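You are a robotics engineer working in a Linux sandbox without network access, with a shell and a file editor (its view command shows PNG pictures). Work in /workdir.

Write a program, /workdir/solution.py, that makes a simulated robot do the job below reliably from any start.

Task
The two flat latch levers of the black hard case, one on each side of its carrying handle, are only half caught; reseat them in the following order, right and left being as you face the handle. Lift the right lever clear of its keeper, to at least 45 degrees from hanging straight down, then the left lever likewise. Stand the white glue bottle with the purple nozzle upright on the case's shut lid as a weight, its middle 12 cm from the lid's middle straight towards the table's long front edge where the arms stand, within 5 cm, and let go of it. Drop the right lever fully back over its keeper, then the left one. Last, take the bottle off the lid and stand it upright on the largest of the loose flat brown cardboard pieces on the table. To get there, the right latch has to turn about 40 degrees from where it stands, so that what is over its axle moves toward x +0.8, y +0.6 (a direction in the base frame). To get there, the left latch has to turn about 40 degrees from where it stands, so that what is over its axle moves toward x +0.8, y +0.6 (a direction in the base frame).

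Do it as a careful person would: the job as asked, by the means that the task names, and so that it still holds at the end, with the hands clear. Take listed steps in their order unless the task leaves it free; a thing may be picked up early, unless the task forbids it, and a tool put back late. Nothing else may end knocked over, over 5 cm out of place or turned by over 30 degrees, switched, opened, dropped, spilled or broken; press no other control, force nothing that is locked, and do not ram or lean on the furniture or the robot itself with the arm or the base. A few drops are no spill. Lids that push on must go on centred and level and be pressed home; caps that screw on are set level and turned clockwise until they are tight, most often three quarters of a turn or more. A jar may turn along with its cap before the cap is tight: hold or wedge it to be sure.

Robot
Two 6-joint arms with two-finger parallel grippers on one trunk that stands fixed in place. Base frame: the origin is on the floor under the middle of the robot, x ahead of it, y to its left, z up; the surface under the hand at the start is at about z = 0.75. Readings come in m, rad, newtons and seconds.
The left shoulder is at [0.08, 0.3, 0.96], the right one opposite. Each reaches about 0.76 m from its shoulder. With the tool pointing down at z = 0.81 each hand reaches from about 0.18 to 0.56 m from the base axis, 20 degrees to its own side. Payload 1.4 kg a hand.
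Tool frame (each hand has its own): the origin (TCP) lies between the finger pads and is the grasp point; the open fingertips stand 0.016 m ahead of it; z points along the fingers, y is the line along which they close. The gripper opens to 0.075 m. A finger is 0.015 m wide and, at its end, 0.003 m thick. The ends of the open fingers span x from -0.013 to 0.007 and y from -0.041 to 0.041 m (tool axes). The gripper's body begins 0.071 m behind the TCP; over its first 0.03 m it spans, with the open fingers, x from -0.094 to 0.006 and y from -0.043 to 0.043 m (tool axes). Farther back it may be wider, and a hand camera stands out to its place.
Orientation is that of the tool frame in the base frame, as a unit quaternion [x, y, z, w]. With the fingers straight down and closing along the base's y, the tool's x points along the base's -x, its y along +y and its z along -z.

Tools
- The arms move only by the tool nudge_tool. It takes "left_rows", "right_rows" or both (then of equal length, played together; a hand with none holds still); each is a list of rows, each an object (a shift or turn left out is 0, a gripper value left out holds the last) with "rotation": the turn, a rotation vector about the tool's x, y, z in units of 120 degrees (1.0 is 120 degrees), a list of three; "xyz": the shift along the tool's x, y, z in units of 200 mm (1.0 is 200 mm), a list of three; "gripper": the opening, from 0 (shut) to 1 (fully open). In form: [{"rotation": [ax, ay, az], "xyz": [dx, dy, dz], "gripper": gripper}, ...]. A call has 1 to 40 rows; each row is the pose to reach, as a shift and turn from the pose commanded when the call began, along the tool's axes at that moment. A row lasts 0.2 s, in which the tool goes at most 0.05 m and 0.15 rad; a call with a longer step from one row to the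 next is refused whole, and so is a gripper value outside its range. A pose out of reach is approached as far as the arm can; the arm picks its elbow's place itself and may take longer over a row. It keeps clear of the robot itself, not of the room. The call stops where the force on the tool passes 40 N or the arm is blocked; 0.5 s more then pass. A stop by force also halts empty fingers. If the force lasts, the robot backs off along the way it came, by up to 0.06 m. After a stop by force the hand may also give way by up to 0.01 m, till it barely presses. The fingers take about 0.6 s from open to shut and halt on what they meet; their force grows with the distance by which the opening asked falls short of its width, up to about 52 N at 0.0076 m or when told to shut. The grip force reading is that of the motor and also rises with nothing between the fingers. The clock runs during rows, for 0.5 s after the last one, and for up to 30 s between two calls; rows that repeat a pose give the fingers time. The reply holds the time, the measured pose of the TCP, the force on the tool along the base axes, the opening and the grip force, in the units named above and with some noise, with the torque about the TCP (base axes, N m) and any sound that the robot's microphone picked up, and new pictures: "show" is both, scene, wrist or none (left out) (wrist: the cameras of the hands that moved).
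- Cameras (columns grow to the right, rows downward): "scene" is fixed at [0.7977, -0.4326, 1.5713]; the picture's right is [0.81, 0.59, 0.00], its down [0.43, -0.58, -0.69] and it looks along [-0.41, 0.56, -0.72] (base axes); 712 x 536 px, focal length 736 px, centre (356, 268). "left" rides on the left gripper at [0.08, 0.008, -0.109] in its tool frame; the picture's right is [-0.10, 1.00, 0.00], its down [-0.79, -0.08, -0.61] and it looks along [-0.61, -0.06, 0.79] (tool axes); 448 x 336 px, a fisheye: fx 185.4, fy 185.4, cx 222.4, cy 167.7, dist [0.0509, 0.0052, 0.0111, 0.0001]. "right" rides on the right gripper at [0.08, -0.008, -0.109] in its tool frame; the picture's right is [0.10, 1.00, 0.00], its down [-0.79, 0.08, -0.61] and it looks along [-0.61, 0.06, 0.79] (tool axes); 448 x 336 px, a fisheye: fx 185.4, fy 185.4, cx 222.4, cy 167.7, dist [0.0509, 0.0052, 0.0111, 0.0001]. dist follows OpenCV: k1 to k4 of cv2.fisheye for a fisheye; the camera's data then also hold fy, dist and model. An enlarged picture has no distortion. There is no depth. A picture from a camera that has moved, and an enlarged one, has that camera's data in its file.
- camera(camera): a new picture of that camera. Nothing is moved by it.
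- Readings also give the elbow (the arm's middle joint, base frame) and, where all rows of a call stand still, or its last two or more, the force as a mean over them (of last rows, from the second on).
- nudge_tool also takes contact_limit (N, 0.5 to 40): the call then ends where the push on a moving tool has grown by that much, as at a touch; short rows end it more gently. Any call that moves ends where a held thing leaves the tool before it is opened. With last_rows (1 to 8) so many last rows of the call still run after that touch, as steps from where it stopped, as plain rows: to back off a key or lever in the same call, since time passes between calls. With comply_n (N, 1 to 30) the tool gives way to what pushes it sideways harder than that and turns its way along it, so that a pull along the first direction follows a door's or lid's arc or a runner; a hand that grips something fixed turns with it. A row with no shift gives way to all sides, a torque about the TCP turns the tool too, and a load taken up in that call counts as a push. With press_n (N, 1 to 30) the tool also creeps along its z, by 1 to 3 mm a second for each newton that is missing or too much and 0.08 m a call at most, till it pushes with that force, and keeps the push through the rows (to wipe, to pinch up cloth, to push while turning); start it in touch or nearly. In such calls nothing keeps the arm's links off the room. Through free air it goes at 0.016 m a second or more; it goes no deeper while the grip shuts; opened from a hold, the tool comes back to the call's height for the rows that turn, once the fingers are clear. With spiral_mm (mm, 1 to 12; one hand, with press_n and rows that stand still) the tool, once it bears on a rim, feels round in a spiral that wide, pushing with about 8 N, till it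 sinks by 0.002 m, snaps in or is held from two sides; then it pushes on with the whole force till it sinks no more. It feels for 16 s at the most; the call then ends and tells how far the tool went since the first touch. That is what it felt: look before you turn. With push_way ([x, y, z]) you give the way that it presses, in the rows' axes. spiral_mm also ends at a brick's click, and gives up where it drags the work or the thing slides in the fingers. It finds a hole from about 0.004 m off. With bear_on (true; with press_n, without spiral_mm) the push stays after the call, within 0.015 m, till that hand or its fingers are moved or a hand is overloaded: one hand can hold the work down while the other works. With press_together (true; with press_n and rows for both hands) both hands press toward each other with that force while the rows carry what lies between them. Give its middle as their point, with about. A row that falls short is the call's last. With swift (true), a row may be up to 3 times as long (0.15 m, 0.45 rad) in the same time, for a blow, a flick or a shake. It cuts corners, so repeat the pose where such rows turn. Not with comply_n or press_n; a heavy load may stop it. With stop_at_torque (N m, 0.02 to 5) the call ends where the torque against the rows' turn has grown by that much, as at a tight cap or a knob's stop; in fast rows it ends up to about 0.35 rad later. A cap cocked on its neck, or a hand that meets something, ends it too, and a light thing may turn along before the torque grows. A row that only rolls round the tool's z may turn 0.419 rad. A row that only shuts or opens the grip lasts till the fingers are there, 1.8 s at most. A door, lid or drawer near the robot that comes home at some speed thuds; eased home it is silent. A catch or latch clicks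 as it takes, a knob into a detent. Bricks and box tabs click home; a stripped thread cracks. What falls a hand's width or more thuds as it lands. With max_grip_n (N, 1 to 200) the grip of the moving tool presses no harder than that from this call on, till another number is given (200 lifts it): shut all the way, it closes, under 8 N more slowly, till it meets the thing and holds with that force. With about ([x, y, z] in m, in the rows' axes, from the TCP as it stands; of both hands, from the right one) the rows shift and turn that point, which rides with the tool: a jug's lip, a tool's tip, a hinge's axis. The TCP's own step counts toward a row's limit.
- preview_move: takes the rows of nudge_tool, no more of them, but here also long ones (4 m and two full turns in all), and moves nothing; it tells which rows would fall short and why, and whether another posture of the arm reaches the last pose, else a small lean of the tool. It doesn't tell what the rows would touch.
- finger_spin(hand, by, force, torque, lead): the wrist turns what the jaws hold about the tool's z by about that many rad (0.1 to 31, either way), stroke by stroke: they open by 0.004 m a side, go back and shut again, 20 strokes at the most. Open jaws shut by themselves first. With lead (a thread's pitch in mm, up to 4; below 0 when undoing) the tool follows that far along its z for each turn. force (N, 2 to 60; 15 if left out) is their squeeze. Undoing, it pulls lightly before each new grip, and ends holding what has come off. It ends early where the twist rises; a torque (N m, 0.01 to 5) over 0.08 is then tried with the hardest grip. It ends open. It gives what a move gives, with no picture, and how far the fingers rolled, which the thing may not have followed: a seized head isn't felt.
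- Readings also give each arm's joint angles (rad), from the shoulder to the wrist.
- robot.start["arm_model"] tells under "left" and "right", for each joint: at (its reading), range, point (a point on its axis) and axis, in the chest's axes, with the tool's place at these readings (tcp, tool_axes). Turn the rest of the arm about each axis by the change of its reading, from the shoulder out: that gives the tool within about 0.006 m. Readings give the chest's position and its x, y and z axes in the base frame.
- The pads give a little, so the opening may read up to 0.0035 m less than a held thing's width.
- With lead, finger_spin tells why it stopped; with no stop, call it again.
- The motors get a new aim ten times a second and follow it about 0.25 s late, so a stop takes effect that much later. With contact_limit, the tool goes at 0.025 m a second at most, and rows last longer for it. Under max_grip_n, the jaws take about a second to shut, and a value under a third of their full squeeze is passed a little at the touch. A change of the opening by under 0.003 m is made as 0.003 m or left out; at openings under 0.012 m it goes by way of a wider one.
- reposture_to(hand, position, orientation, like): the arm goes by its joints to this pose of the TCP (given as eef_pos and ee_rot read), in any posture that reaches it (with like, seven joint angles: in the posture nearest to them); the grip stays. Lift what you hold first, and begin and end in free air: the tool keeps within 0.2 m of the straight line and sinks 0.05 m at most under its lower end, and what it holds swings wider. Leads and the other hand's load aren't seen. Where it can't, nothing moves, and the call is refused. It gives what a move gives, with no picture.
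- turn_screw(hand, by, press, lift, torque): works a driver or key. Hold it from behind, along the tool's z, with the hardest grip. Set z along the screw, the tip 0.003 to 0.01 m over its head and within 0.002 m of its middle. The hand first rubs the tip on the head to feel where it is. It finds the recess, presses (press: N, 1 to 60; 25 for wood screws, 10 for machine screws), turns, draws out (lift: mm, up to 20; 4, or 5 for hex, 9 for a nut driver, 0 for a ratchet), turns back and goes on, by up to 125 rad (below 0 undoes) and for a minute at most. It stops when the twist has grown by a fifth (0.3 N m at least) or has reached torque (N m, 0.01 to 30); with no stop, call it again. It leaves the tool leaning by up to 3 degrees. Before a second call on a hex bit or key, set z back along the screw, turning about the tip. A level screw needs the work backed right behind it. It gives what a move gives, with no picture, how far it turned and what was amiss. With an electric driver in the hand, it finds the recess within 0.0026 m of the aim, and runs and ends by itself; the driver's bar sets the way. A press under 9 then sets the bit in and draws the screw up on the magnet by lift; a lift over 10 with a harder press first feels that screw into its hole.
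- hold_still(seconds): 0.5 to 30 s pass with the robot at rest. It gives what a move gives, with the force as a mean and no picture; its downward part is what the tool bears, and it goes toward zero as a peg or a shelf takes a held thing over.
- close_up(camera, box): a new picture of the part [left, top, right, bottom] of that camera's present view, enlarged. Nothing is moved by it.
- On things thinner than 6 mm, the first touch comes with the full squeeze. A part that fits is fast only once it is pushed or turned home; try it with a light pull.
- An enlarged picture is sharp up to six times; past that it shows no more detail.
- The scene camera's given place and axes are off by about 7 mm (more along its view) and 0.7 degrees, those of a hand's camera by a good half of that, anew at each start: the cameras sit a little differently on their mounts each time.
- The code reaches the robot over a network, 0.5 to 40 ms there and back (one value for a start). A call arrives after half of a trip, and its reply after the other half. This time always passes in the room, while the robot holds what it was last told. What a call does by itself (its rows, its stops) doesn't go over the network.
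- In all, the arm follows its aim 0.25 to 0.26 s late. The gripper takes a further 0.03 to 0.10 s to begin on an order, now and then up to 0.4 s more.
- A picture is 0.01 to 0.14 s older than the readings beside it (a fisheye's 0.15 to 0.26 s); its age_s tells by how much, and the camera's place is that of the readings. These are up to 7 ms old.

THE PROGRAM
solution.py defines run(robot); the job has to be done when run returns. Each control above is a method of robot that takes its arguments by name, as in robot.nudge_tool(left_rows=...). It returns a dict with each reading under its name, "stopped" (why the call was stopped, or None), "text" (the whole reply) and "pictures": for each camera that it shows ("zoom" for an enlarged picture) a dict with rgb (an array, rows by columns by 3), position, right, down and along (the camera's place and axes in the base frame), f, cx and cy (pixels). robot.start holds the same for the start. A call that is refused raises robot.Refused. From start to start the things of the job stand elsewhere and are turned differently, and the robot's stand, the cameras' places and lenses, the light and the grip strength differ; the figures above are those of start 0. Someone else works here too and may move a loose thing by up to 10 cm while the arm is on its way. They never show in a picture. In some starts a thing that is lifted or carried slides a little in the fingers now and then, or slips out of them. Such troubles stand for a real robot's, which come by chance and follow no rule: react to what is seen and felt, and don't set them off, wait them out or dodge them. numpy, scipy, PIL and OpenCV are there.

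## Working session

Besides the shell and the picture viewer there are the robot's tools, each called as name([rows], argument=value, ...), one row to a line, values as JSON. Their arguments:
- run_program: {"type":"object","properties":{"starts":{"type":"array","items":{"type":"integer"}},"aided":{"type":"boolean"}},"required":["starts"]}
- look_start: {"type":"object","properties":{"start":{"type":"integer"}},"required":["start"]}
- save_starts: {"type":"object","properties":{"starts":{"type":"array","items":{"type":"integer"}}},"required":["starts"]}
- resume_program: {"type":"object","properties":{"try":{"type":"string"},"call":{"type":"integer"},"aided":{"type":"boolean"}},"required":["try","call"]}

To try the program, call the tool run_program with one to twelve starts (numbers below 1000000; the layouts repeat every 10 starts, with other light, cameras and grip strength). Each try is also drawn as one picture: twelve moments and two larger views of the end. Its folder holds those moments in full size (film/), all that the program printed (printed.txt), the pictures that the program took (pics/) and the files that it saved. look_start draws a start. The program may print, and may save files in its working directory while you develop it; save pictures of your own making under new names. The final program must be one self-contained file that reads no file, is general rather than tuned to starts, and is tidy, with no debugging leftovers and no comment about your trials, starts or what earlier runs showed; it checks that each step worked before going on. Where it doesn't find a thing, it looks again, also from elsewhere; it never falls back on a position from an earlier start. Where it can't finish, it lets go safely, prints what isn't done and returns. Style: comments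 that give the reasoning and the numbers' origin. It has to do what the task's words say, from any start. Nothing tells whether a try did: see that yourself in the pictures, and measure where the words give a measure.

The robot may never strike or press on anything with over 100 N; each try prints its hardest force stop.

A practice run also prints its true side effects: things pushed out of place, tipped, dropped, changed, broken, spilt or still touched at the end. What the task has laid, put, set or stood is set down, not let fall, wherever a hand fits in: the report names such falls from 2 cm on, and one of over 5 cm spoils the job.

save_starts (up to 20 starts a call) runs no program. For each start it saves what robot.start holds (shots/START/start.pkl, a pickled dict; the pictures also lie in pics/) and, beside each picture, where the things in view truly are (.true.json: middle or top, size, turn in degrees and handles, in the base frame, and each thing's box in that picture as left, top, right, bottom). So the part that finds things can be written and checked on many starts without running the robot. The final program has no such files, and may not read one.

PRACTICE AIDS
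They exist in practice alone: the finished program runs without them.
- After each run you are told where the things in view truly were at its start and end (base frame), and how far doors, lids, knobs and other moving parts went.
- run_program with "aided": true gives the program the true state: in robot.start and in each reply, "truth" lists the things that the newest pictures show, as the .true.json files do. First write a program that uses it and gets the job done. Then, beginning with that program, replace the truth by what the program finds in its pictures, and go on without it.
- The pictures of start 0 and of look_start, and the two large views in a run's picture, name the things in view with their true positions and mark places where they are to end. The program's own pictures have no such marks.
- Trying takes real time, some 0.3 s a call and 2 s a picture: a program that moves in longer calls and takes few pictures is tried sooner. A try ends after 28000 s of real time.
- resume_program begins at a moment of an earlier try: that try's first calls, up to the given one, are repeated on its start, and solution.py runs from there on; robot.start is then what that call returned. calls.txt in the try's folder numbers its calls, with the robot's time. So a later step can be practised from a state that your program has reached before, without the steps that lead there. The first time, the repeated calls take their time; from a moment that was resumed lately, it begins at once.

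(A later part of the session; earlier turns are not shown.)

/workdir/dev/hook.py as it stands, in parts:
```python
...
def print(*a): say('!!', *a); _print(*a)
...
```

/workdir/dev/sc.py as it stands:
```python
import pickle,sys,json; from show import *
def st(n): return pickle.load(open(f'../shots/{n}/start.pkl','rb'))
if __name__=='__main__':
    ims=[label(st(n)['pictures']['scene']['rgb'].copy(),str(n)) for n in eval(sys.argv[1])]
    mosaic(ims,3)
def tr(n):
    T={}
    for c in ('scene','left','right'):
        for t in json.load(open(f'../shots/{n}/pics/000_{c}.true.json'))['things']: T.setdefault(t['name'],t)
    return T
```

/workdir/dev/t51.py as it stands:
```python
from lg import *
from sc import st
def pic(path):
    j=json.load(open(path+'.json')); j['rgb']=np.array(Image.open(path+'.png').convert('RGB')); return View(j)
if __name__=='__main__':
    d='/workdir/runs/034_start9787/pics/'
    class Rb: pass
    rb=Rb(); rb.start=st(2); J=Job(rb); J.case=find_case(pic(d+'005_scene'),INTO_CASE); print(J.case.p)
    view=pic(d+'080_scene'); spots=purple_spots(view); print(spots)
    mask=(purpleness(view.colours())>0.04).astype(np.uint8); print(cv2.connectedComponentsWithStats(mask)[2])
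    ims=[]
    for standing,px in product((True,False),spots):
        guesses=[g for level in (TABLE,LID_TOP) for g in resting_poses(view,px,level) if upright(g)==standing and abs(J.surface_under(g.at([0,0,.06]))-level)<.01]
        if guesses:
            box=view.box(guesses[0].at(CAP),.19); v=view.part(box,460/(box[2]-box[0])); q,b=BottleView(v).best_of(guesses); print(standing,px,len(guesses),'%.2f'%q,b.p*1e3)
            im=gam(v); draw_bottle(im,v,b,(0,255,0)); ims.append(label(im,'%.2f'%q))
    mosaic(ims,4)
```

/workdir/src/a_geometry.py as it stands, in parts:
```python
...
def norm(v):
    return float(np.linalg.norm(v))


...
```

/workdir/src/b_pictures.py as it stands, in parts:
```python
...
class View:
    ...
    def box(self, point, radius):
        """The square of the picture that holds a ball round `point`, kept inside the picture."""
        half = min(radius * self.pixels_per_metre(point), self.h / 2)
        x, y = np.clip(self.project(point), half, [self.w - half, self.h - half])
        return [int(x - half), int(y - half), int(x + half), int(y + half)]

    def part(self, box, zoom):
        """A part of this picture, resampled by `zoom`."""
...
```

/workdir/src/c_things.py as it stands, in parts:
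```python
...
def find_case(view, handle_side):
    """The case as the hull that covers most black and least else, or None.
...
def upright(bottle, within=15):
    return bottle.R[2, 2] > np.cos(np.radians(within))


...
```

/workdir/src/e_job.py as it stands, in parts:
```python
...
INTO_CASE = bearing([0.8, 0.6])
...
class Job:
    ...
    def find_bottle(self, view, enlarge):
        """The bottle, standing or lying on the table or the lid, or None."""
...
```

run_program(starts=[9787,12020,13131,14242,15353,16464,17575,18686,19797,20808,21919])

```text
start 9787: the program ran to its end; ended at 209 s after 127 calls; force stops 0; side effects: none; picture: runs/035_start9787/film.png
truly, at the start (base frame, m): right latch middle [0.686, -0.058, 0.86], turned to 19.6 degrees (shut 0.0, open 70.0); left latch middle [0.553, 0.132, 0.86], turned to 19.6 degrees (shut 0.0, open 70.0); glue bottle middle [0.463, -0.125, 0.837], turned -83.0 degrees; case lid middle [0.769, 0.142, 0.898], turned to 0.4 degrees (shut 0.0, open 112.0); cardboard sheet middle [0.336, 0.129, 0.751], turned 157.0 degrees; pencil middle [0.48, 0.34, 0.754], turned -70.0 degrees; cardboard offcut middle [0.471, 0.521, 0.751], turned -130.0 degrees; pen pot middle [0.61, 0.46, 0.799], turned -90.0 degrees; cardboard offcut middle [0.391, 0.619, 0.751], turned -65.0 degrees; carrying handle middle [0.627, 0.042, 0.793], turned to 0.0 degrees (shut 0.0, open 90.0); wooden ball middle [0.724, -0.192, 0.778], turned -90.0 degrees; eraser middle [0.515, 0.635, 0.756], turned -105.0 degrees; mug middle [0.63, 0.62, 0.797], turned 40.0 degrees; case computer middle [0.771, 0.143, 0.806], turned -55.0 degrees; wooden ball middle [0.805, -0.407, 0.86], turned 89.0 degrees; craft stick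 middle [0.495, -0.7, 0.751], turned -78.0 degrees
truly, at the end (base frame, m): right latch middle [0.693, -0.054, 0.856], turned to 0.0 degrees (shut 0.0, open 70.0); left latch middle [0.559, 0.137, 0.856], turned to 0.0 degrees (shut 0.0, open 70.0); glue bottle middle [0.334, 0.134, 0.84], turned -70.0 degrees; case lid middle [0.769, 0.142, 0.898], turned to 0.2 degrees (shut 0.0, open 112.0); cardboard sheet middle [0.336, 0.129, 0.751], turned 157.0 degrees; cardboard offcut middle [0.391, 0.619, 0.751], turned -65.0 degrees; cardboard offcut middle [0.471, 0.521, 0.751], turned -130.0 degrees; pencil middle [0.48, 0.34, 0.754], turned -70.0 degrees; eraser middle [0.515, 0.635, 0.756], turned -105.0 degrees; craft stick middle [0.495, -0.7, 0.751], turned -78.0 degrees; pen pot middle [0.61, 0.46, 0.799], turned -90.0 degrees; mug middle [0.63, 0.62, 0.797], turned 40.0 degrees
truly, parts that move: right latch turns from 0 (shut) to 70 (open) degrees: 19.6 at the start, -0 to 56.9 on the way, 0 at the end; left latch turns from 0 (shut) to 70 (open) degrees: 19.6 at the start, -0 to 59 on the way, 0 at the end; case lid turns from 0 (shut) to 112 (open) degrees: 0.4 at the start, 0.1 to 0.5 on the way, 0.2 at the end; carrying handle turns from 0 (shut) to 90 (open) degrees: 0 at the start, 0 to 0 on the way, -0 at the end
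The job is done.

start 12020: the program ran to its end; ended at 260 s after 158 calls; force stops 0; side effects: none; picture: runs/035_start12020/film.png
truly, at the start (base frame, m): right latch middle [0.686, -0.058, 0.86], turned to 19.6 degrees (shut 0.0, open 70.0); left latch middle [0.553, 0.132, 0.86], turned to 19.6 degrees (shut 0.0, open 70.0); glue bottle middle [0.47, -0.139, 0.837], turned -101.0 degrees; case lid middle [0.769, 0.142, 0.898], turned to 0.4 degrees (shut 0.0, open 112.0); cardboard sheet middle [0.305, 0.034, 0.751], turned 157.0 degrees; pencil middle [0.48, 0.34, 0.754], turned -70.0 degrees; cardboard offcut middle [0.471, 0.521, 0.751], turned -130.0 degrees; pen pot middle [0.61, 0.46, 0.799], turned -90.0 degrees; cardboard offcut middle [0.391, 0.619, 0.751], turned -65.0 degrees; carrying handle middle [0.627, 0.042, 0.793], turned to 0.0 degrees (shut 0.0, open 90.0); wooden ball middle [0.724, -0.192, 0.778], turned -90.0 degrees; eraser middle [0.515, 0.635, 0.756], turned -105.0 degrees; mug middle [0.63, 0.62, 0.797], turned 40.0 degrees; case computer middle [0.771, 0.143, 0.806], turned -55.0 degrees; wooden ball middle [0.805, -0.407, 0.86], turned 89.0 degrees; craft stick middle [0.495, -0.7, 0.751], turned -78.0 degrees
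truly, at the end (base frame, m): right latch middle [0.693, -0.054, 0.856], turned to 0.0 degrees (shut 0.0, open 70.0); left latch middle [0.559, 0.137, 0.856], turned to 0.0 degrees (shut 0.0, open 70.0); glue bottle middle [0.296, 0.035, 0.84], turned -87.0 degrees; case lid middle [0.769, 0.142, 0.898], turned to 0.2 degrees (shut 0.0, open 112.0); cardboard sheet middle [0.305, 0.034, 0.751], turned 157.0 degrees; cardboard offcut middle [0.391, 0.619, 0.751], turned -65.0 degrees; cardboard offcut middle [0.471, 0.521, 0.751], turned -130.0 degrees; pencil middle [0.48, 0.34, 0.754], turned -70.0 degrees; eraser middle [0.515, 0.635, 0.756], turned -105.0 degrees; craft stick middle [0.495, -0.7, 0.751], turned -78.0 degrees; pen pot middle [0.61, 0.46, 0.799], turned -90.0 degrees; mug middle [0.63, 0.62, 0.797], turned 40.0 degrees
truly, parts that move: right latch turns from 0 (shut) to 70 (open) degrees: 19.6 at the start, -0 to 59.2 on the way, 0 at the end; left latch turns from 0 (shut) to 70 (open) degrees: 19.6 at the start, -0 to 59.4 on the way, 0 at the end; case lid turns from 0 (shut) to 112 (open) degrees: 0.4 at the start, 0.1 to 0.5 on the way, 0.2 at the end; carrying handle turns from 0 (shut) to 90 (open) degrees: 0 at the start, 0 to 0 on the way, -0 at the end
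The job is done.

start 13131: the program ran to its end; ended at 243 s after 150 calls; force stops 0; side effects: none; picture: runs/035_start13131/film.png
truly, at the start (base frame, m): right latch middle [0.736, -0.008, 0.86], turned to 19.6 degrees (shut 0.0, open 70.0); left latch middle [0.603, 0.182, 0.86], turned to 19.6 degrees (shut 0.0, open 70.0); glue bottle middle [0.513, -0.086, 0.837], turned -48.0 degrees; case lid middle [0.819, 0.192, 0.898], turned to 0.4 degrees (shut 0.0, open 112.0); cardboard sheet middle [0.37, 0.197, 0.751], turned -70.0 degrees; pencil middle [0.53, 0.39, 0.754], turned -70.0 degrees; cardboard offcut middle [0.521, 0.571, 0.751], turned -130.0 degrees; pen pot middle [0.66, 0.51, 0.799], turned -90.0 degrees; carrying handle middle [0.677, 0.092, 0.793], turned to 0.0 degrees (shut 0.0, open 90.0); cardboard offcut middle [0.441, 0.669, 0.751], turned -65.0 degrees; craft stick middle [0.545, -0.65, 0.751], turned -78.0 degrees; wooden ball middle [0.774, -0.142, 0.778], turned -90.0 degrees; eraser middle [0.565, 0.685, 0.756], turned -105.0 degrees; case computer middle [0.821, 0.193, 0.806], turned -55.0 degrees
truly, at the end (base frame, m): right latch middle [0.743, -0.004, 0.856], turned to -0.0 degrees (shut 0.0, open 70.0); left latch middle [0.609, 0.187, 0.856], turned to 0.0 degrees (shut 0.0, open 70.0); glue bottle middle [0.367, 0.195, 0.84], turned -62.0 degrees; case lid middle [0.819, 0.192, 0.898], turned to 0.2 degrees (shut 0.0, open 112.0); cardboard sheet middle [0.37, 0.197, 0.751], turned -70.0 degrees; cardboard offcut middle [0.441, 0.669, 0.751], turned -65.0 degrees; cardboard offcut middle [0.521, 0.571, 0.751], turned -130.0 degrees; pencil middle [0.53, 0.39, 0.754], turned -70.0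 degrees; craft stick middle [0.545, -0.65, 0.751], turned -78.0 degrees
truly, parts that move: right latch turns from 0 (shut) to 70 (open) degrees: 19.6 at the start, 0 to 53.5 on the way, -0 at the end; left latch turns from 0 (shut) to 70 (open) degrees: 19.6 at the start, 0 to 58.6 on the way, 0 at the end; case lid turns from 0 (shut) to 112 (open) degrees: 0.4 at the start, 0.1 to 0.5 on the way, 0.2 at the end; carrying handle turns from 0 (shut) to 90 (open) degrees: 0 at the start, 0 to 0 on the way, -0 at the end
The job is done.

start 14242: the program ran to its end; ended at 200 s after 125 calls; force stops 0; side effects: none; picture: runs/035_start14242/film.png
truly, at the start (base frame, m): right latch middle [0.686, -0.058, 0.86], turned to 19.6 degrees (shut 0.0, open 70.0); left latch middle [0.553, 0.132, 0.86], turned to 19.6 degrees (shut 0.0, open 70.0); glue bottle middle [0.478, -0.051, 0.837], turned -91.0 degrees; case lid middle [0.769, 0.142, 0.898], turned to 0.4 degrees (shut 0.0, open 112.0); cardboard sheet middle [0.36, 0.166, 0.751], turned -25.0 degrees; pencil middle [0.48, 0.34, 0.754], turned -70.0 degrees; cardboard offcut middle [0.471, 0.521, 0.751], turned -130.0 degrees; pen pot middle [0.61, 0.46, 0.799], turned -90.0 degrees; cardboard offcut middle [0.391, 0.619, 0.751], turned -65.0 degrees; carrying handle middle [0.627, 0.042, 0.793], turned to 0.0 degrees (shut 0.0, open 90.0); wooden ball middle [0.724, -0.192, 0.778], turned -90.0 degrees; eraser middle [0.515, 0.635, 0.756], turned -105.0 degrees; mug middle [0.63, 0.62, 0.797], turned 40.0 degrees; case computer middle [0.771, 0.143, 0.806], turned -55.0 degrees; wooden ball middle [0.805, -0.407, 0.86], turned 89.0 degrees; craft stick middle [0.495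, -0.7, 0.751], turned -78.0 degrees
truly, at the end (base frame, m): right latch middle [0.693, -0.054, 0.856], turned to -0.0 degrees (shut 0.0, open 70.0); left latch middle [0.559, 0.137, 0.856], turned to -0.0 degrees (shut 0.0, open 70.0); glue bottle middle [0.372, 0.172, 0.84], turned -65.0 degrees; case lid middle [0.769, 0.142, 0.898], turned to 0.2 degrees (shut 0.0, open 112.0); cardboard sheet middle [0.36, 0.166, 0.751], turned -24.0 degrees; cardboard offcut middle [0.391, 0.619, 0.751], turned -65.0 degrees; cardboard offcut middle [0.471, 0.521, 0.751], turned -130.0 degrees; pencil middle [0.48, 0.34, 0.754], turned -70.0 degrees; eraser middle [0.515, 0.635, 0.756], turned -105.0 degrees; craft stick middle [0.495, -0.7, 0.751], turned -78.0 degrees; pen pot middle [0.61, 0.46, 0.799], turned -90.0 degrees; mug middle [0.63, 0.62, 0.797], turned 40.0 degrees
truly, parts that move: right latch turns from 0 (shut) to 70 (open) degrees: 19.6 at the start, -0 to 58.3 on the way, -0 at the end; left latch turns from 0 (shut) to 70 (open) degrees: 19.6 at the start, -0 to 57.5 on the way, -0 at the end; case lid turns from 0 (shut) to 112 (open) degrees: 0.4 at the start, 0.1 to 0.5 on the way, 0.2 at the end; carrying handle turns from 0 (shut) to 90 (open) degrees: 0 at the start, 0 to 0 on the way, -0 at the end
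The job is done.

start 15353: the program ran to its end; ended at 204 s after 127 calls; force stops 0; side effects: none; picture: runs/035_start15353/film.png
truly, at the start (base frame, m): right latch middle [0.686, -0.058, 0.86], turned to 19.6 degrees (shut 0.0, open 70.0); left latch middle [0.553, 0.132, 0.86], turned to 19.6 degrees (shut 0.0, open 70.0); glue bottle middle [0.466, -0.081, 0.837], turned 88.0 degrees; case lid middle [0.769, 0.142, 0.898], turned to 0.4 degrees (shut 0.0, open 112.0); cardboard sheet middle [0.407, 0.131, 0.751], turned -1.0 degrees; pencil middle [0.48, 0.34, 0.754], turned -70.0 degrees; cardboard offcut middle [0.471, 0.521, 0.751], turned -130.0 degrees; pen pot middle [0.61, 0.46, 0.799], turned -90.0 degrees; cardboard offcut middle [0.391, 0.619, 0.751], turned -65.0 degrees; carrying handle middle [0.627, 0.042, 0.793], turned to 0.0 degrees (shut 0.0, open 90.0); wooden ball middle [0.724, -0.192, 0.778], turned -90.0 degrees; eraser middle [0.515, 0.635, 0.756], turned -105.0 degrees; mug middle [0.63, 0.62, 0.797], turned 40.0 degrees; case computer middle [0.771, 0.143, 0.806], turned -55.0 degrees; wooden ball middle [0.805, -0.407, 0.86], turned 89.0 degrees; craft stick middle [0.495, -0.7, 0.751], turned -78.0 degrees
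truly, at the end (base frame, m): right latch middle [0.693, -0.054, 0.856], turned to -0.0 degrees (shut 0.0, open 70.0); left latch middle [0.559, 0.137, 0.856], turned to -0.0 degrees (shut 0.0, open 70.0); glue bottle middle [0.41, 0.136, 0.84], turned 119.0 degrees; case lid middle [0.769, 0.142, 0.898], turned to 0.2 degrees (shut 0.0, open 112.0); cardboard sheet middle [0.407, 0.131, 0.751], turned -1.0 degrees; cardboard offcut middle [0.391, 0.619, 0.751], turned -65.0 degrees; cardboard offcut middle [0.471, 0.521, 0.751], turned -130.0 degrees; pencil middle [0.48, 0.34, 0.754], turned -70.0 degrees; eraser middle [0.515, 0.635, 0.756], turned -105.0 degrees; craft stick middle [0.495, -0.7, 0.751], turned -78.0 degrees; pen pot middle [0.61, 0.46, 0.799], turned -90.0 degrees; mug middle [0.63, 0.62, 0.797], turned 40.0 degrees
truly, parts that move: right latch turns from 0 (shut) to 70 (open) degrees: 19.6 at the start, -0 to 57.7 on the way, -0 at the end; left latch turns from 0 (shut) to 70 (open) degrees: 19.6 at the start, -0 to 59.9 on the way, -0 at the end; case lid turns from 0 (shut) to 112 (open) degrees: 0.4 at the start, 0.1 to 0.5 on the way, 0.2 at the end; carrying handle turns from 0 (shut) to 90 (open) degrees: 0 at the start, 0 to 0 on the way, -0 at the end
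The job is done.

start 16464: the program ran to its end; ended at 203 s after 128 calls; force stops 0; side effects: none; picture: runs/035_start16464/film.png
truly, at the start (base frame, m): right latch middle [0.686, -0.058, 0.86], turned to 19.6 degrees (shut 0.0, open 70.0); left latch middle [0.553, 0.132, 0.86], turned to 19.6 degrees (shut 0.0, open 70.0); glue bottle middle [0.47, -0.12, 0.837], turned -90.0 degrees; case lid middle [0.769, 0.142, 0.898], turned to 0.4 degrees (shut 0.0, open 112.0); cardboard sheet middle [0.377, 0.081, 0.751], turned -127.0 degrees; pencil middle [0.48, 0.34, 0.754], turned -70.0 degrees; cardboard offcut middle [0.471, 0.521, 0.751], turned -130.0 degrees; pen pot middle [0.61, 0.46, 0.799], turned -90.0 degrees; cardboard offcut middle [0.391, 0.619, 0.751], turned -65.0 degrees; carrying handle middle [0.627, 0.042, 0.793], turned to 0.0 degrees (shut 0.0, open 90.0); wooden ball middle [0.724, -0.192, 0.778], turned -90.0 degrees; eraser middle [0.515, 0.635, 0.756], turned -105.0 degrees; mug middle [0.63, 0.62, 0.797], turned 40.0 degrees; case computer middle [0.771, 0.143, 0.806], turned -55.0 degrees; wooden ball middle [0.805, -0.407, 0.86], turned 89.0 degrees; craft stick middle [0.495, -0.7, 0.751], turned -78.0 degrees
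truly, at the end (base frame, m): right latch middle [0.693, -0.054, 0.856], turned to 0.0 degrees (shut 0.0, open 70.0); left latch middle [0.559, 0.137, 0.856], turned to -0.0 degrees (shut 0.0, open 70.0); glue bottle middle [0.381, 0.083, 0.84], turned -59.0 degrees; case lid middle [0.769, 0.142, 0.898], turned to 0.2 degrees (shut 0.0, open 112.0); cardboard sheet middle [0.377, 0.081, 0.751], turned -127.0 degrees; cardboard offcut middle [0.391, 0.619, 0.751], turned -65.0 degrees; cardboard offcut middle [0.471, 0.521, 0.751], turned -130.0 degrees; pencil middle [0.48, 0.34, 0.754], turned -70.0 degrees; eraser middle [0.515, 0.635, 0.756], turned -105.0 degrees; craft stick middle [0.495, -0.7, 0.751], turned -78.0 degrees; pen pot middle [0.61, 0.46, 0.799], turned -90.0 degrees
truly, parts that move: right latch turns from 0 (shut) to 70 (open) degrees: 19.6 at the start, -0 to 54.3 on the way, 0 at the end; left latch turns from 0 (shut) to 70 (open) degrees: 19.6 at the start, -0 to 56.8 on the way, -0 at the end; case lid turns from 0 (shut) to 112 (open) degrees: 0.4 at the start, 0 to 0.5 on the way, 0.2 at the end; carrying handle turns from 0 (shut) to 90 (open) degrees: 0 at the start, 0 to 0 on the way, -0 at the end
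The job is done.

start 17575: the program ran to its end; ended at 195 s after 125 calls; force stops 0; side effects: none; picture: runs/035_start17575/film.png
truly, at the start (base frame, m): right latch middle [0.686, -0.108, 0.86], turned to 19.6 degrees (shut 0.0, open 70.0); left latch middle [0.553, 0.082, 0.86], turned to 19.6 degrees (shut 0.0, open 70.0); glue bottle middle [0.463, -0.164, 0.837], turned -168.0 degrees; case lid middle [0.769, 0.092, 0.898], turned to 0.4 degrees (shut 0.0, open 112.0); cardboard sheet middle [0.321, -0.047, 0.751], turned -54.0 degrees; pencil middle [0.48, 0.29, 0.754], turned -70.0 degrees; cardboard offcut middle [0.471, 0.471, 0.751], turned -130.0 degrees; pen pot middle [0.61, 0.41, 0.799], turned -90.0 degrees; cardboard offcut middle [0.391, 0.569, 0.751], turned -65.0 degrees; eraser middle [0.515, 0.585, 0.756], turned -105.0 degrees; wooden ball middle [0.724, -0.242, 0.778], turned -90.0 degrees; mug middle [0.63, 0.57, 0.797], turned 40.0 degrees; carrying handle middle [0.627, -0.008, 0.793], turned to 0.0 degrees (shut 0.0, open 90.0); wooden ball middle [0.805, -0.457, 0.86], turned 89.0 degrees; case computer middle [0.771, 0.093, 0.806], turned -55.0 degrees
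truly, at the end (base frame, m): right latch middle [0.693, -0.104, 0.856], turned to 0.0 degrees (shut 0.0, open 70.0); left latch middle [0.559, 0.087, 0.856], turned to 0.0 degrees (shut 0.0, open 70.0); glue bottle middle [0.332, -0.052, 0.84], turned 116.0 degrees; case lid middle [0.769, 0.092, 0.898], turned to 0.2 degrees (shut 0.0, open 112.0); cardboard sheet middle [0.321, -0.048, 0.751], turned -54.0 degrees; pencil middle [0.48, 0.29, 0.754], turned -70.0 degrees; craft stick middle [0.495, -0.75, 0.751], turned -78.0 degrees; pen pot middle [0.61, 0.41, 0.799], turned -90.0 degrees
truly, parts that move: right latch turns from 0 (shut) to 70 (open) degrees: 19.6 at the start, -0 to 60.2 on the way, 0 at the end; left latch turns from 0 (shut) to 70 (open) degrees: 19.6 at the start, -0 to 56.5 on the way, 0 at the end; case lid turns from 0 (shut) to 112 (open) degrees: 0.4 at the start, 0.1 to 0.5 on the way, 0.2 at the end; carrying handle turns from 0 (shut) to 90 (open) degrees: 0 at the start, 0 to 0 on the way, -0 at the end
The job is done.

start 18686: the program ran to its end; ended at 204 s after 125 calls; force stops 0; side effects: none; picture: runs/035_start18686/film.png
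truly, at the start (base frame, m): right latch middle [0.686, -0.058, 0.86], turned to 19.6 degrees (shut 0.0, open 70.0); left latch middle [0.553, 0.132, 0.86], turned to 19.6 degrees (shut 0.0, open 70.0); glue bottle middle [0.47, -0.12, 0.837], turned -90.0 degrees; case lid middle [0.769, 0.142, 0.898], turned to 0.4 degrees (shut 0.0, open 112.0); cardboard sheet middle [0.288, 0.067, 0.751], turned -136.0 degrees; pencil middle [0.48, 0.34, 0.754], turned -70.0 degrees; cardboard offcut middle [0.471, 0.521, 0.751], turned -130.0 degrees; pen pot middle [0.61, 0.46, 0.799], turned -90.0 degrees; cardboard offcut middle [0.391, 0.619, 0.751], turned -65.0 degrees; carrying handle middle [0.627, 0.042, 0.793], turned to 0.0 degrees (shut 0.0, open 90.0); wooden ball middle [0.724, -0.192, 0.778], turned -90.0 degrees; eraser middle [0.515, 0.635, 0.756], turned -105.0 degrees; mug middle [0.63, 0.62, 0.797], turned 40.0 degrees; case computer middle [0.771, 0.143, 0.806], turned -55.0 degrees; wooden ball middle [0.805, -0.407, 0.86], turned 89.0 degrees; craft stick middle [0.495, -0.7, 0.751], turned -78.0 degrees
truly, at the end (base frame, m): right latch middle [0.693, -0.054, 0.856], turned to 0.0 degrees (shut 0.0, open 70.0); left latch middle [0.559, 0.137, 0.856], turned to 0.0 degrees (shut 0.0, open 70.0); glue bottle middle [0.285, 0.065, 0.84], turned -89.0 degrees; case lid middle [0.769, 0.142, 0.898], turned to 0.2 degrees (shut 0.0, open 112.0); cardboard sheet middle [0.288, 0.067, 0.751], turned -136.0 degrees; cardboard offcut middle [0.391, 0.619, 0.751], turned -65.0 degrees; cardboard offcut middle [0.471, 0.521, 0.751], turned -130.0 degrees; pencil middle [0.48, 0.34, 0.754], turned -70.0 degrees; eraser middle [0.515, 0.635, 0.756],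 turned -105.0 degrees; craft stick middle [0.495, -0.7, 0.751], turned -78.0 degrees; pen pot middle [0.61, 0.46, 0.799], turned -90.0 degrees
truly, parts that move: right latch turns from 0 (shut) to 70 (open) degrees: 19.6 at the start, -0 to 58 on the way, 0 at the end; left latch turns from 0 (shut) to 70 (open) degrees: 19.6 at the start, -0 to 60.7 on the way, 0 at the end; case lid turns from 0 (shut) to 112 (open) degrees: 0.4 at the start, 0.1 to 0.5 on the way, 0.2 at the end; carrying handle turns from 0 (shut) to 90 (open) degrees: 0 at the start, 0 to 0 on the way, -0 at the end
The job is done.

start 19797: the program ran to its end; ended at 215 s after 132 calls; force stops 0; side effects: none; picture: runs/035_start19797/film.png
truly, at the start (base frame, m): right latch middle [0.686, -0.058, 0.86], turned to 19.6 degrees (shut 0.0, open 70.0); left latch middle [0.553, 0.132, 0.86], turned to 19.6 degrees (shut 0.0, open 70.0); glue bottle middle [0.463, -0.125, 0.837], turned -83.0 degrees; case lid middle [0.769, 0.142, 0.898], turned to 0.4 degrees (shut 0.0, open 112.0); cardboard sheet middle [0.336, 0.129, 0.751], turned 157.0 degrees; pencil middle [0.48, 0.34, 0.754], turned -70.0 degrees; cardboard offcut middle [0.471, 0.521, 0.751], turned -130.0 degrees; pen pot middle [0.61, 0.46, 0.799], turned -90.0 degrees; cardboard offcut middle [0.391, 0.619, 0.751], turned -65.0 degrees; carrying handle middle [0.627, 0.042, 0.793], turned to 0.0 degrees (shut 0.0, open 90.0); wooden ball middle [0.724, -0.192, 0.778], turned -90.0 degrees; eraser middle [0.515, 0.635, 0.756], turned -105.0 degrees; mug middle [0.63, 0.62, 0.797], turned 40.0 degrees; case computer middle [0.771, 0.143, 0.806], turned -55.0 degrees; wooden ball middle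 [0.805, -0.407, 0.86], turned 89.0 degrees; craft stick middle [0.495, -0.7, 0.751], turned -78.0 degrees
truly, at the end (base frame, m): right latch middle [0.693, -0.054, 0.856], turned to 0.0 degrees (shut 0.0, open 70.0); left latch middle [0.559, 0.137, 0.856], turned to -0.0 degrees (shut 0.0, open 70.0); glue bottle middle [0.334, 0.129, 0.84], turned -77.0 degrees; case lid middle [0.769, 0.142, 0.898], turned to 0.2 degrees (shut 0.0, open 112.0); cardboard sheet middle [0.336, 0.129, 0.751], turned 157.0 degrees; cardboard offcut middle [0.391, 0.619, 0.751], turned -65.0 degrees; cardboard offcut middle [0.471, 0.521, 0.751], turned -130.0 degrees; eraser middle [0.515, 0.635, 0.756], turned -105.0 degrees; craft stick middle [0.495, -0.7, 0.751], turned -78.0 degrees; pen pot middle [0.61, 0.46, 0.799], turned -90.0 degrees; mug middle [0.63, 0.62, 0.797], turned 40.0 degrees
truly, parts that move: right latch turns from 0 (shut) to 70 (open) degrees: 19.6 at the start, -0 to 57.1 on the way, 0 at the end; left latch turns from 0 (shut) to 70 (open) degrees: 19.6 at the start, -0 to 61.8 on the way, -0 at the end; case lid turns from 0 (shut) to 112 (open) degrees: 0.4 at the start, 0 to 0.5 on the way, 0.2 at the end; carrying handle turns from 0 (shut) to 90 (open) degrees: 0 at the start, 0 to 0 on the way, -0 at the end
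The job is done.

start 20808: the program ran to its end; ended at 198 s after 123 calls; force stops 0; side effects: none; picture: runs/035_start20808/film.png
truly, at the start (base frame, m): right latch middle [0.686, -0.108, 0.86], turned to 19.6 degrees (shut 0.0, open 70.0); left latch middle [0.553, 0.082, 0.86], turned to 19.6 degrees (shut 0.0, open 70.0); glue bottle middle [0.472, -0.147, 0.837], turned 87.0 degrees; case lid middle [0.769, 0.092, 0.898], turned to 0.4 degrees (shut 0.0, open 112.0); cardboard sheet middle [0.304, 0.049, 0.751], turned -38.0 degrees; pencil middle [0.48, 0.29, 0.754], turned -70.0 degrees; cardboard offcut middle [0.471, 0.471, 0.751], turned -130.0 degrees; pen pot middle [0.61, 0.41, 0.799], turned -90.0 degrees; cardboard offcut middle [0.391, 0.569, 0.751], turned -65.0 degrees; eraser middle [0.515, 0.585, 0.756], turned -105.0 degrees; wooden ball middle [0.724, -0.242, 0.778], turned -90.0 degrees; mug middle [0.63, 0.57, 0.797], turned 40.0 degrees; carrying handle middle [0.627, -0.008, 0.793], turned to 0.0 degrees (shut 0.0, open 90.0); wooden ball middle [0.805, -0.457, 0.86], turned 89.0 degrees; case computer middle [0.771, 0.093, 0.806], turned -55.0 degrees
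truly, at the end (base frame, m): right latch middle [0.693, -0.104, 0.856], turned to 0.0 degrees (shut 0.0, open 70.0); left latch middle [0.559, 0.087, 0.856], turned to -0.0 degrees (shut 0.0, open 70.0); glue bottle middle [0.313, 0.048, 0.84], turned 95.0 degrees; case lid middle [0.769, 0.092, 0.898], turned to 0.2 degrees (shut 0.0, open 112.0); cardboard sheet middle [0.304, 0.049, 0.751], turned -38.0 degrees; cardboard offcut middle [0.391, 0.569, 0.751], turned -65.0 degrees; cardboard offcut middle [0.471, 0.471, 0.751], turned -130.0 degrees; eraser middle [0.515, 0.585, 0.756], turned -105.0 degrees; pencil middle [0.48, 0.29, 0.754], turned -70.0 degrees; pen pot middle [0.61, 0.41, 0.799], turned -90.0 degrees; craft stick middle [0.495, -0.75, 0.751], turned -78.0 degrees; mug middle [0.63, 0.57, 0.797], turned 40.0 degrees
truly, parts that move: right latch turns from 0 (shut) to 70 (open) degrees: 19.6 at the start, -0 to 58.3 on the way, 0 at the end; left latch turns from 0 (shut) to 70 (open) degrees: 19.6 at the start, -0 to 57.3 on the way, -0 at the end; case lid turns from 0 (shut) to 112 (open) degrees: 0.4 at the start, 0 to 0.5 on the way, 0.2 at the end; carrying handle turns from 0 (shut) to 90 (open) degrees: 0 at the start, 0 to 0 on the way, -0 at the end
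The job is done.

start 21919: the program ran to its end; ended at 199 s after 127 calls; force stops 0; side effects: none; picture: runs/035_start21919/film.png
truly, at the start (base frame, m): right latch middle [0.686, -0.108, 0.86], turned to 19.6 degrees (shut 0.0, open 70.0); left latch middle [0.553, 0.082, 0.86], turned to 19.6 degrees (shut 0.0, open 70.0); glue bottle middle [0.463, -0.113, 0.837], turned 84.0 degrees; case lid middle [0.769, 0.092, 0.898], turned to 0.4 degrees (shut 0.0, open 112.0); cardboard sheet middle [0.4, 0.072, 0.751], turned -56.0 degrees; pencil middle [0.48, 0.29, 0.754], turned -70.0 degrees; cardboard offcut middle [0.471, 0.471, 0.751], turned -130.0 degrees; pen pot middle [0.61, 0.41, 0.799], turned -90.0 degrees; cardboard offcut middle [0.391, 0.569, 0.751], turned -65.0 degrees; eraser middle [0.515, 0.585, 0.756], turned -105.0 degrees; wooden ball middle [0.724, -0.242, 0.778], turned -90.0 degrees; mug middle [0.63, 0.57, 0.797], turned 40.0 degrees; carrying handle middle [0.627, -0.008, 0.793], turned to 0.0 degrees (shut 0.0, open 90.0); case computer middle [0.771, 0.093, 0.806], turned -55.0 degrees; wooden ball middle [0.805, -0.457, 0.86], turned 89.0 degrees
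truly, at the end (base frame, m): right latch middle [0.693, -0.104, 0.856], turned to 0.0 degrees (shut 0.0, open 70.0); left latch middle [0.559, 0.087, 0.856], turned to 0.0 degrees (shut 0.0, open 70.0); glue bottle middle [0.408, 0.069, 0.84], turned 119.0 degrees; case lid middle [0.769, 0.092, 0.898], turned to 0.2 degrees (shut 0.0, open 112.0); cardboard sheet middle [0.4, 0.072, 0.751], turned -56.0 degrees; cardboard offcut middle [0.391, 0.569, 0.751], turned -65.0 degrees; cardboard offcut middle [0.471, 0.471, 0.751], turned -130.0 degrees; eraser middle [0.515, 0.585, 0.756], turned -105.0 degrees; pencil middle [0.48, 0.29, 0.754], turned -70.0 degrees; pen pot middle [0.61, 0.41, 0.799], turned -90.0 degrees; craft stick middle [0.495, -0.75, 0.751], turned -78.0 degrees; mug middle [0.63, 0.57, 0.797], turned 40.0 degrees
truly, parts that move: right latch turns from 0 (shut) to 70 (open) degrees: 19.6 at the start, -0 to 58.6 on the way, 0 at the end; left latch turns from 0 (shut) to 70 (open) degrees: 19.6 at the start, -0 to 60.1 on the way, 0 at the end; case lid turns from 0 (shut) to 112 (open) degrees: 0.4 at the start, 0.1 to 0.5 on the way, 0.2 at the end; carrying handle turns from 0 (shut) to 90 (open) degrees: 0 at the start, 0 to 0 on the way, -0 at the end
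The job is done.
```

```bash
cd /workdir/dev; cat > lidcheck.py <<'EOF'
# independent measure of the lid placement: scene camera re-calibrated on the true start and end caps
from t51 import *
import re
from scipy.optimize import least_squares
TR={0:(.47,-.139),1:(.513,-.086),2:(.478,-.051),3:(.466,-.081),4:(.47,-.12),5:(.463,-.164),6:(.47,-.12),7:(.463,-.125),8:(.472,-.147),9:(.463,-.113)}
SH={1:(.05,.05),5:(0,-.05),8:(0,-.05),9:(0,-.05)}
class Rb: pass
rb=Rb(); rb.start=st(2)
for d in sorted(glob.glob('/workdir/runs/%s_start*'%sys.argv[1])):
    n=int(d.split('start')[1]); sh=np.array(SH.get(n%10,(0,0))); fs=sorted(glob.glob(d+'/pics/*_scene.png'))
    J=Job(rb); v0=pic(fs[1][:-4]); J.case=find_case(v0,INTO_CASE)
    if J.case is None: v0=pic(fs[2][:-4]); J.case=find_case(v0,INTO_CASE)
    zoom=lambda v:(lambda box:v.part(box,896/(box[2]-box[0])))
    b0=J.find_bottle(v0,zoom(v0))
    e0=np.array(TR[n%10])-b0.p[:2]; ec=np.array([.6285,.0435])+sh-J.case.p[:2]
    out=[]
    for f in fs[len(fs)//2:-2:2]:
        v=pic(f[:-4]); b=J.find_bottle(v,zoom(v))
        if b and upright(b) and b.p[2]>.9:
            J.bottle=b; out.append(b.p[:2]+ec-(np.array([.649,.142])+sh))
    print(n,'camera error at bottle',e0*1e3,'at case',ec*1e3,'| lid miss mm',np.round(np.median(out,0)*1e3) if out else None,len(out),'norm %.0f'%(1e3*norm(np.median(out,0))) if out else '',flush=True)
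EOF
python3 lidcheck.py 035; cat ../runs/035_*/printed.txt | sort | uniq -c
```

```text
12020 camera error at bottle [ 7.4 -1.9] at case [  5.8 -17.1] | lid miss mm [-4.  9.] 4 norm 10
13131 camera error at bottle [13.6 -4.6] at case [ 7.2 -5.5] | lid miss mm [-1. -0.] 5 norm 1
14242 camera error at bottle [18.9 -3.7] at case [15.4 -7.6] | lid miss mm [-8. -2.] 5 norm 9
15353 camera error at bottle [  5.7 -17.9] at case [ -3.2 -14.1] | lid miss mm [-2. -9.] 5 norm 9
16464 camera error at bottle [ 7.1 -2.5] at case [ -4.4 -10.4] | lid miss mm [-4.  8.] 5 norm 9
17575 camera error at bottle [3.  1.6] at case [-0.3  0.5] | lid miss mm [-1. -5.] 4 norm 6
18686 camera error at bottle [-5.6  4.6] at case [-10.1   4.4] | lid miss mm [0. 1.] 4 norm 1
19797 camera error at bottle [ 10.8 -14. ] at case [  6.5 -10.6] | lid miss mm [  8. -13.] 5 norm 15
20808 camera error at bottle [-1.6  0.6] at case [1.8 3.2] | lid miss mm [ 1. -6.] 4 norm 6
21919 camera error at bottle [ 2.3 -3.9] at case [  0.3 -10.9] | lid miss mm [2. 5.] 5 norm 5
9787 camera error at bottle [  8.4 -16.9] at case [  0.8 -23.9] | lid miss mm [-3.  6.] 5 norm 7
     11 The job is done.
```

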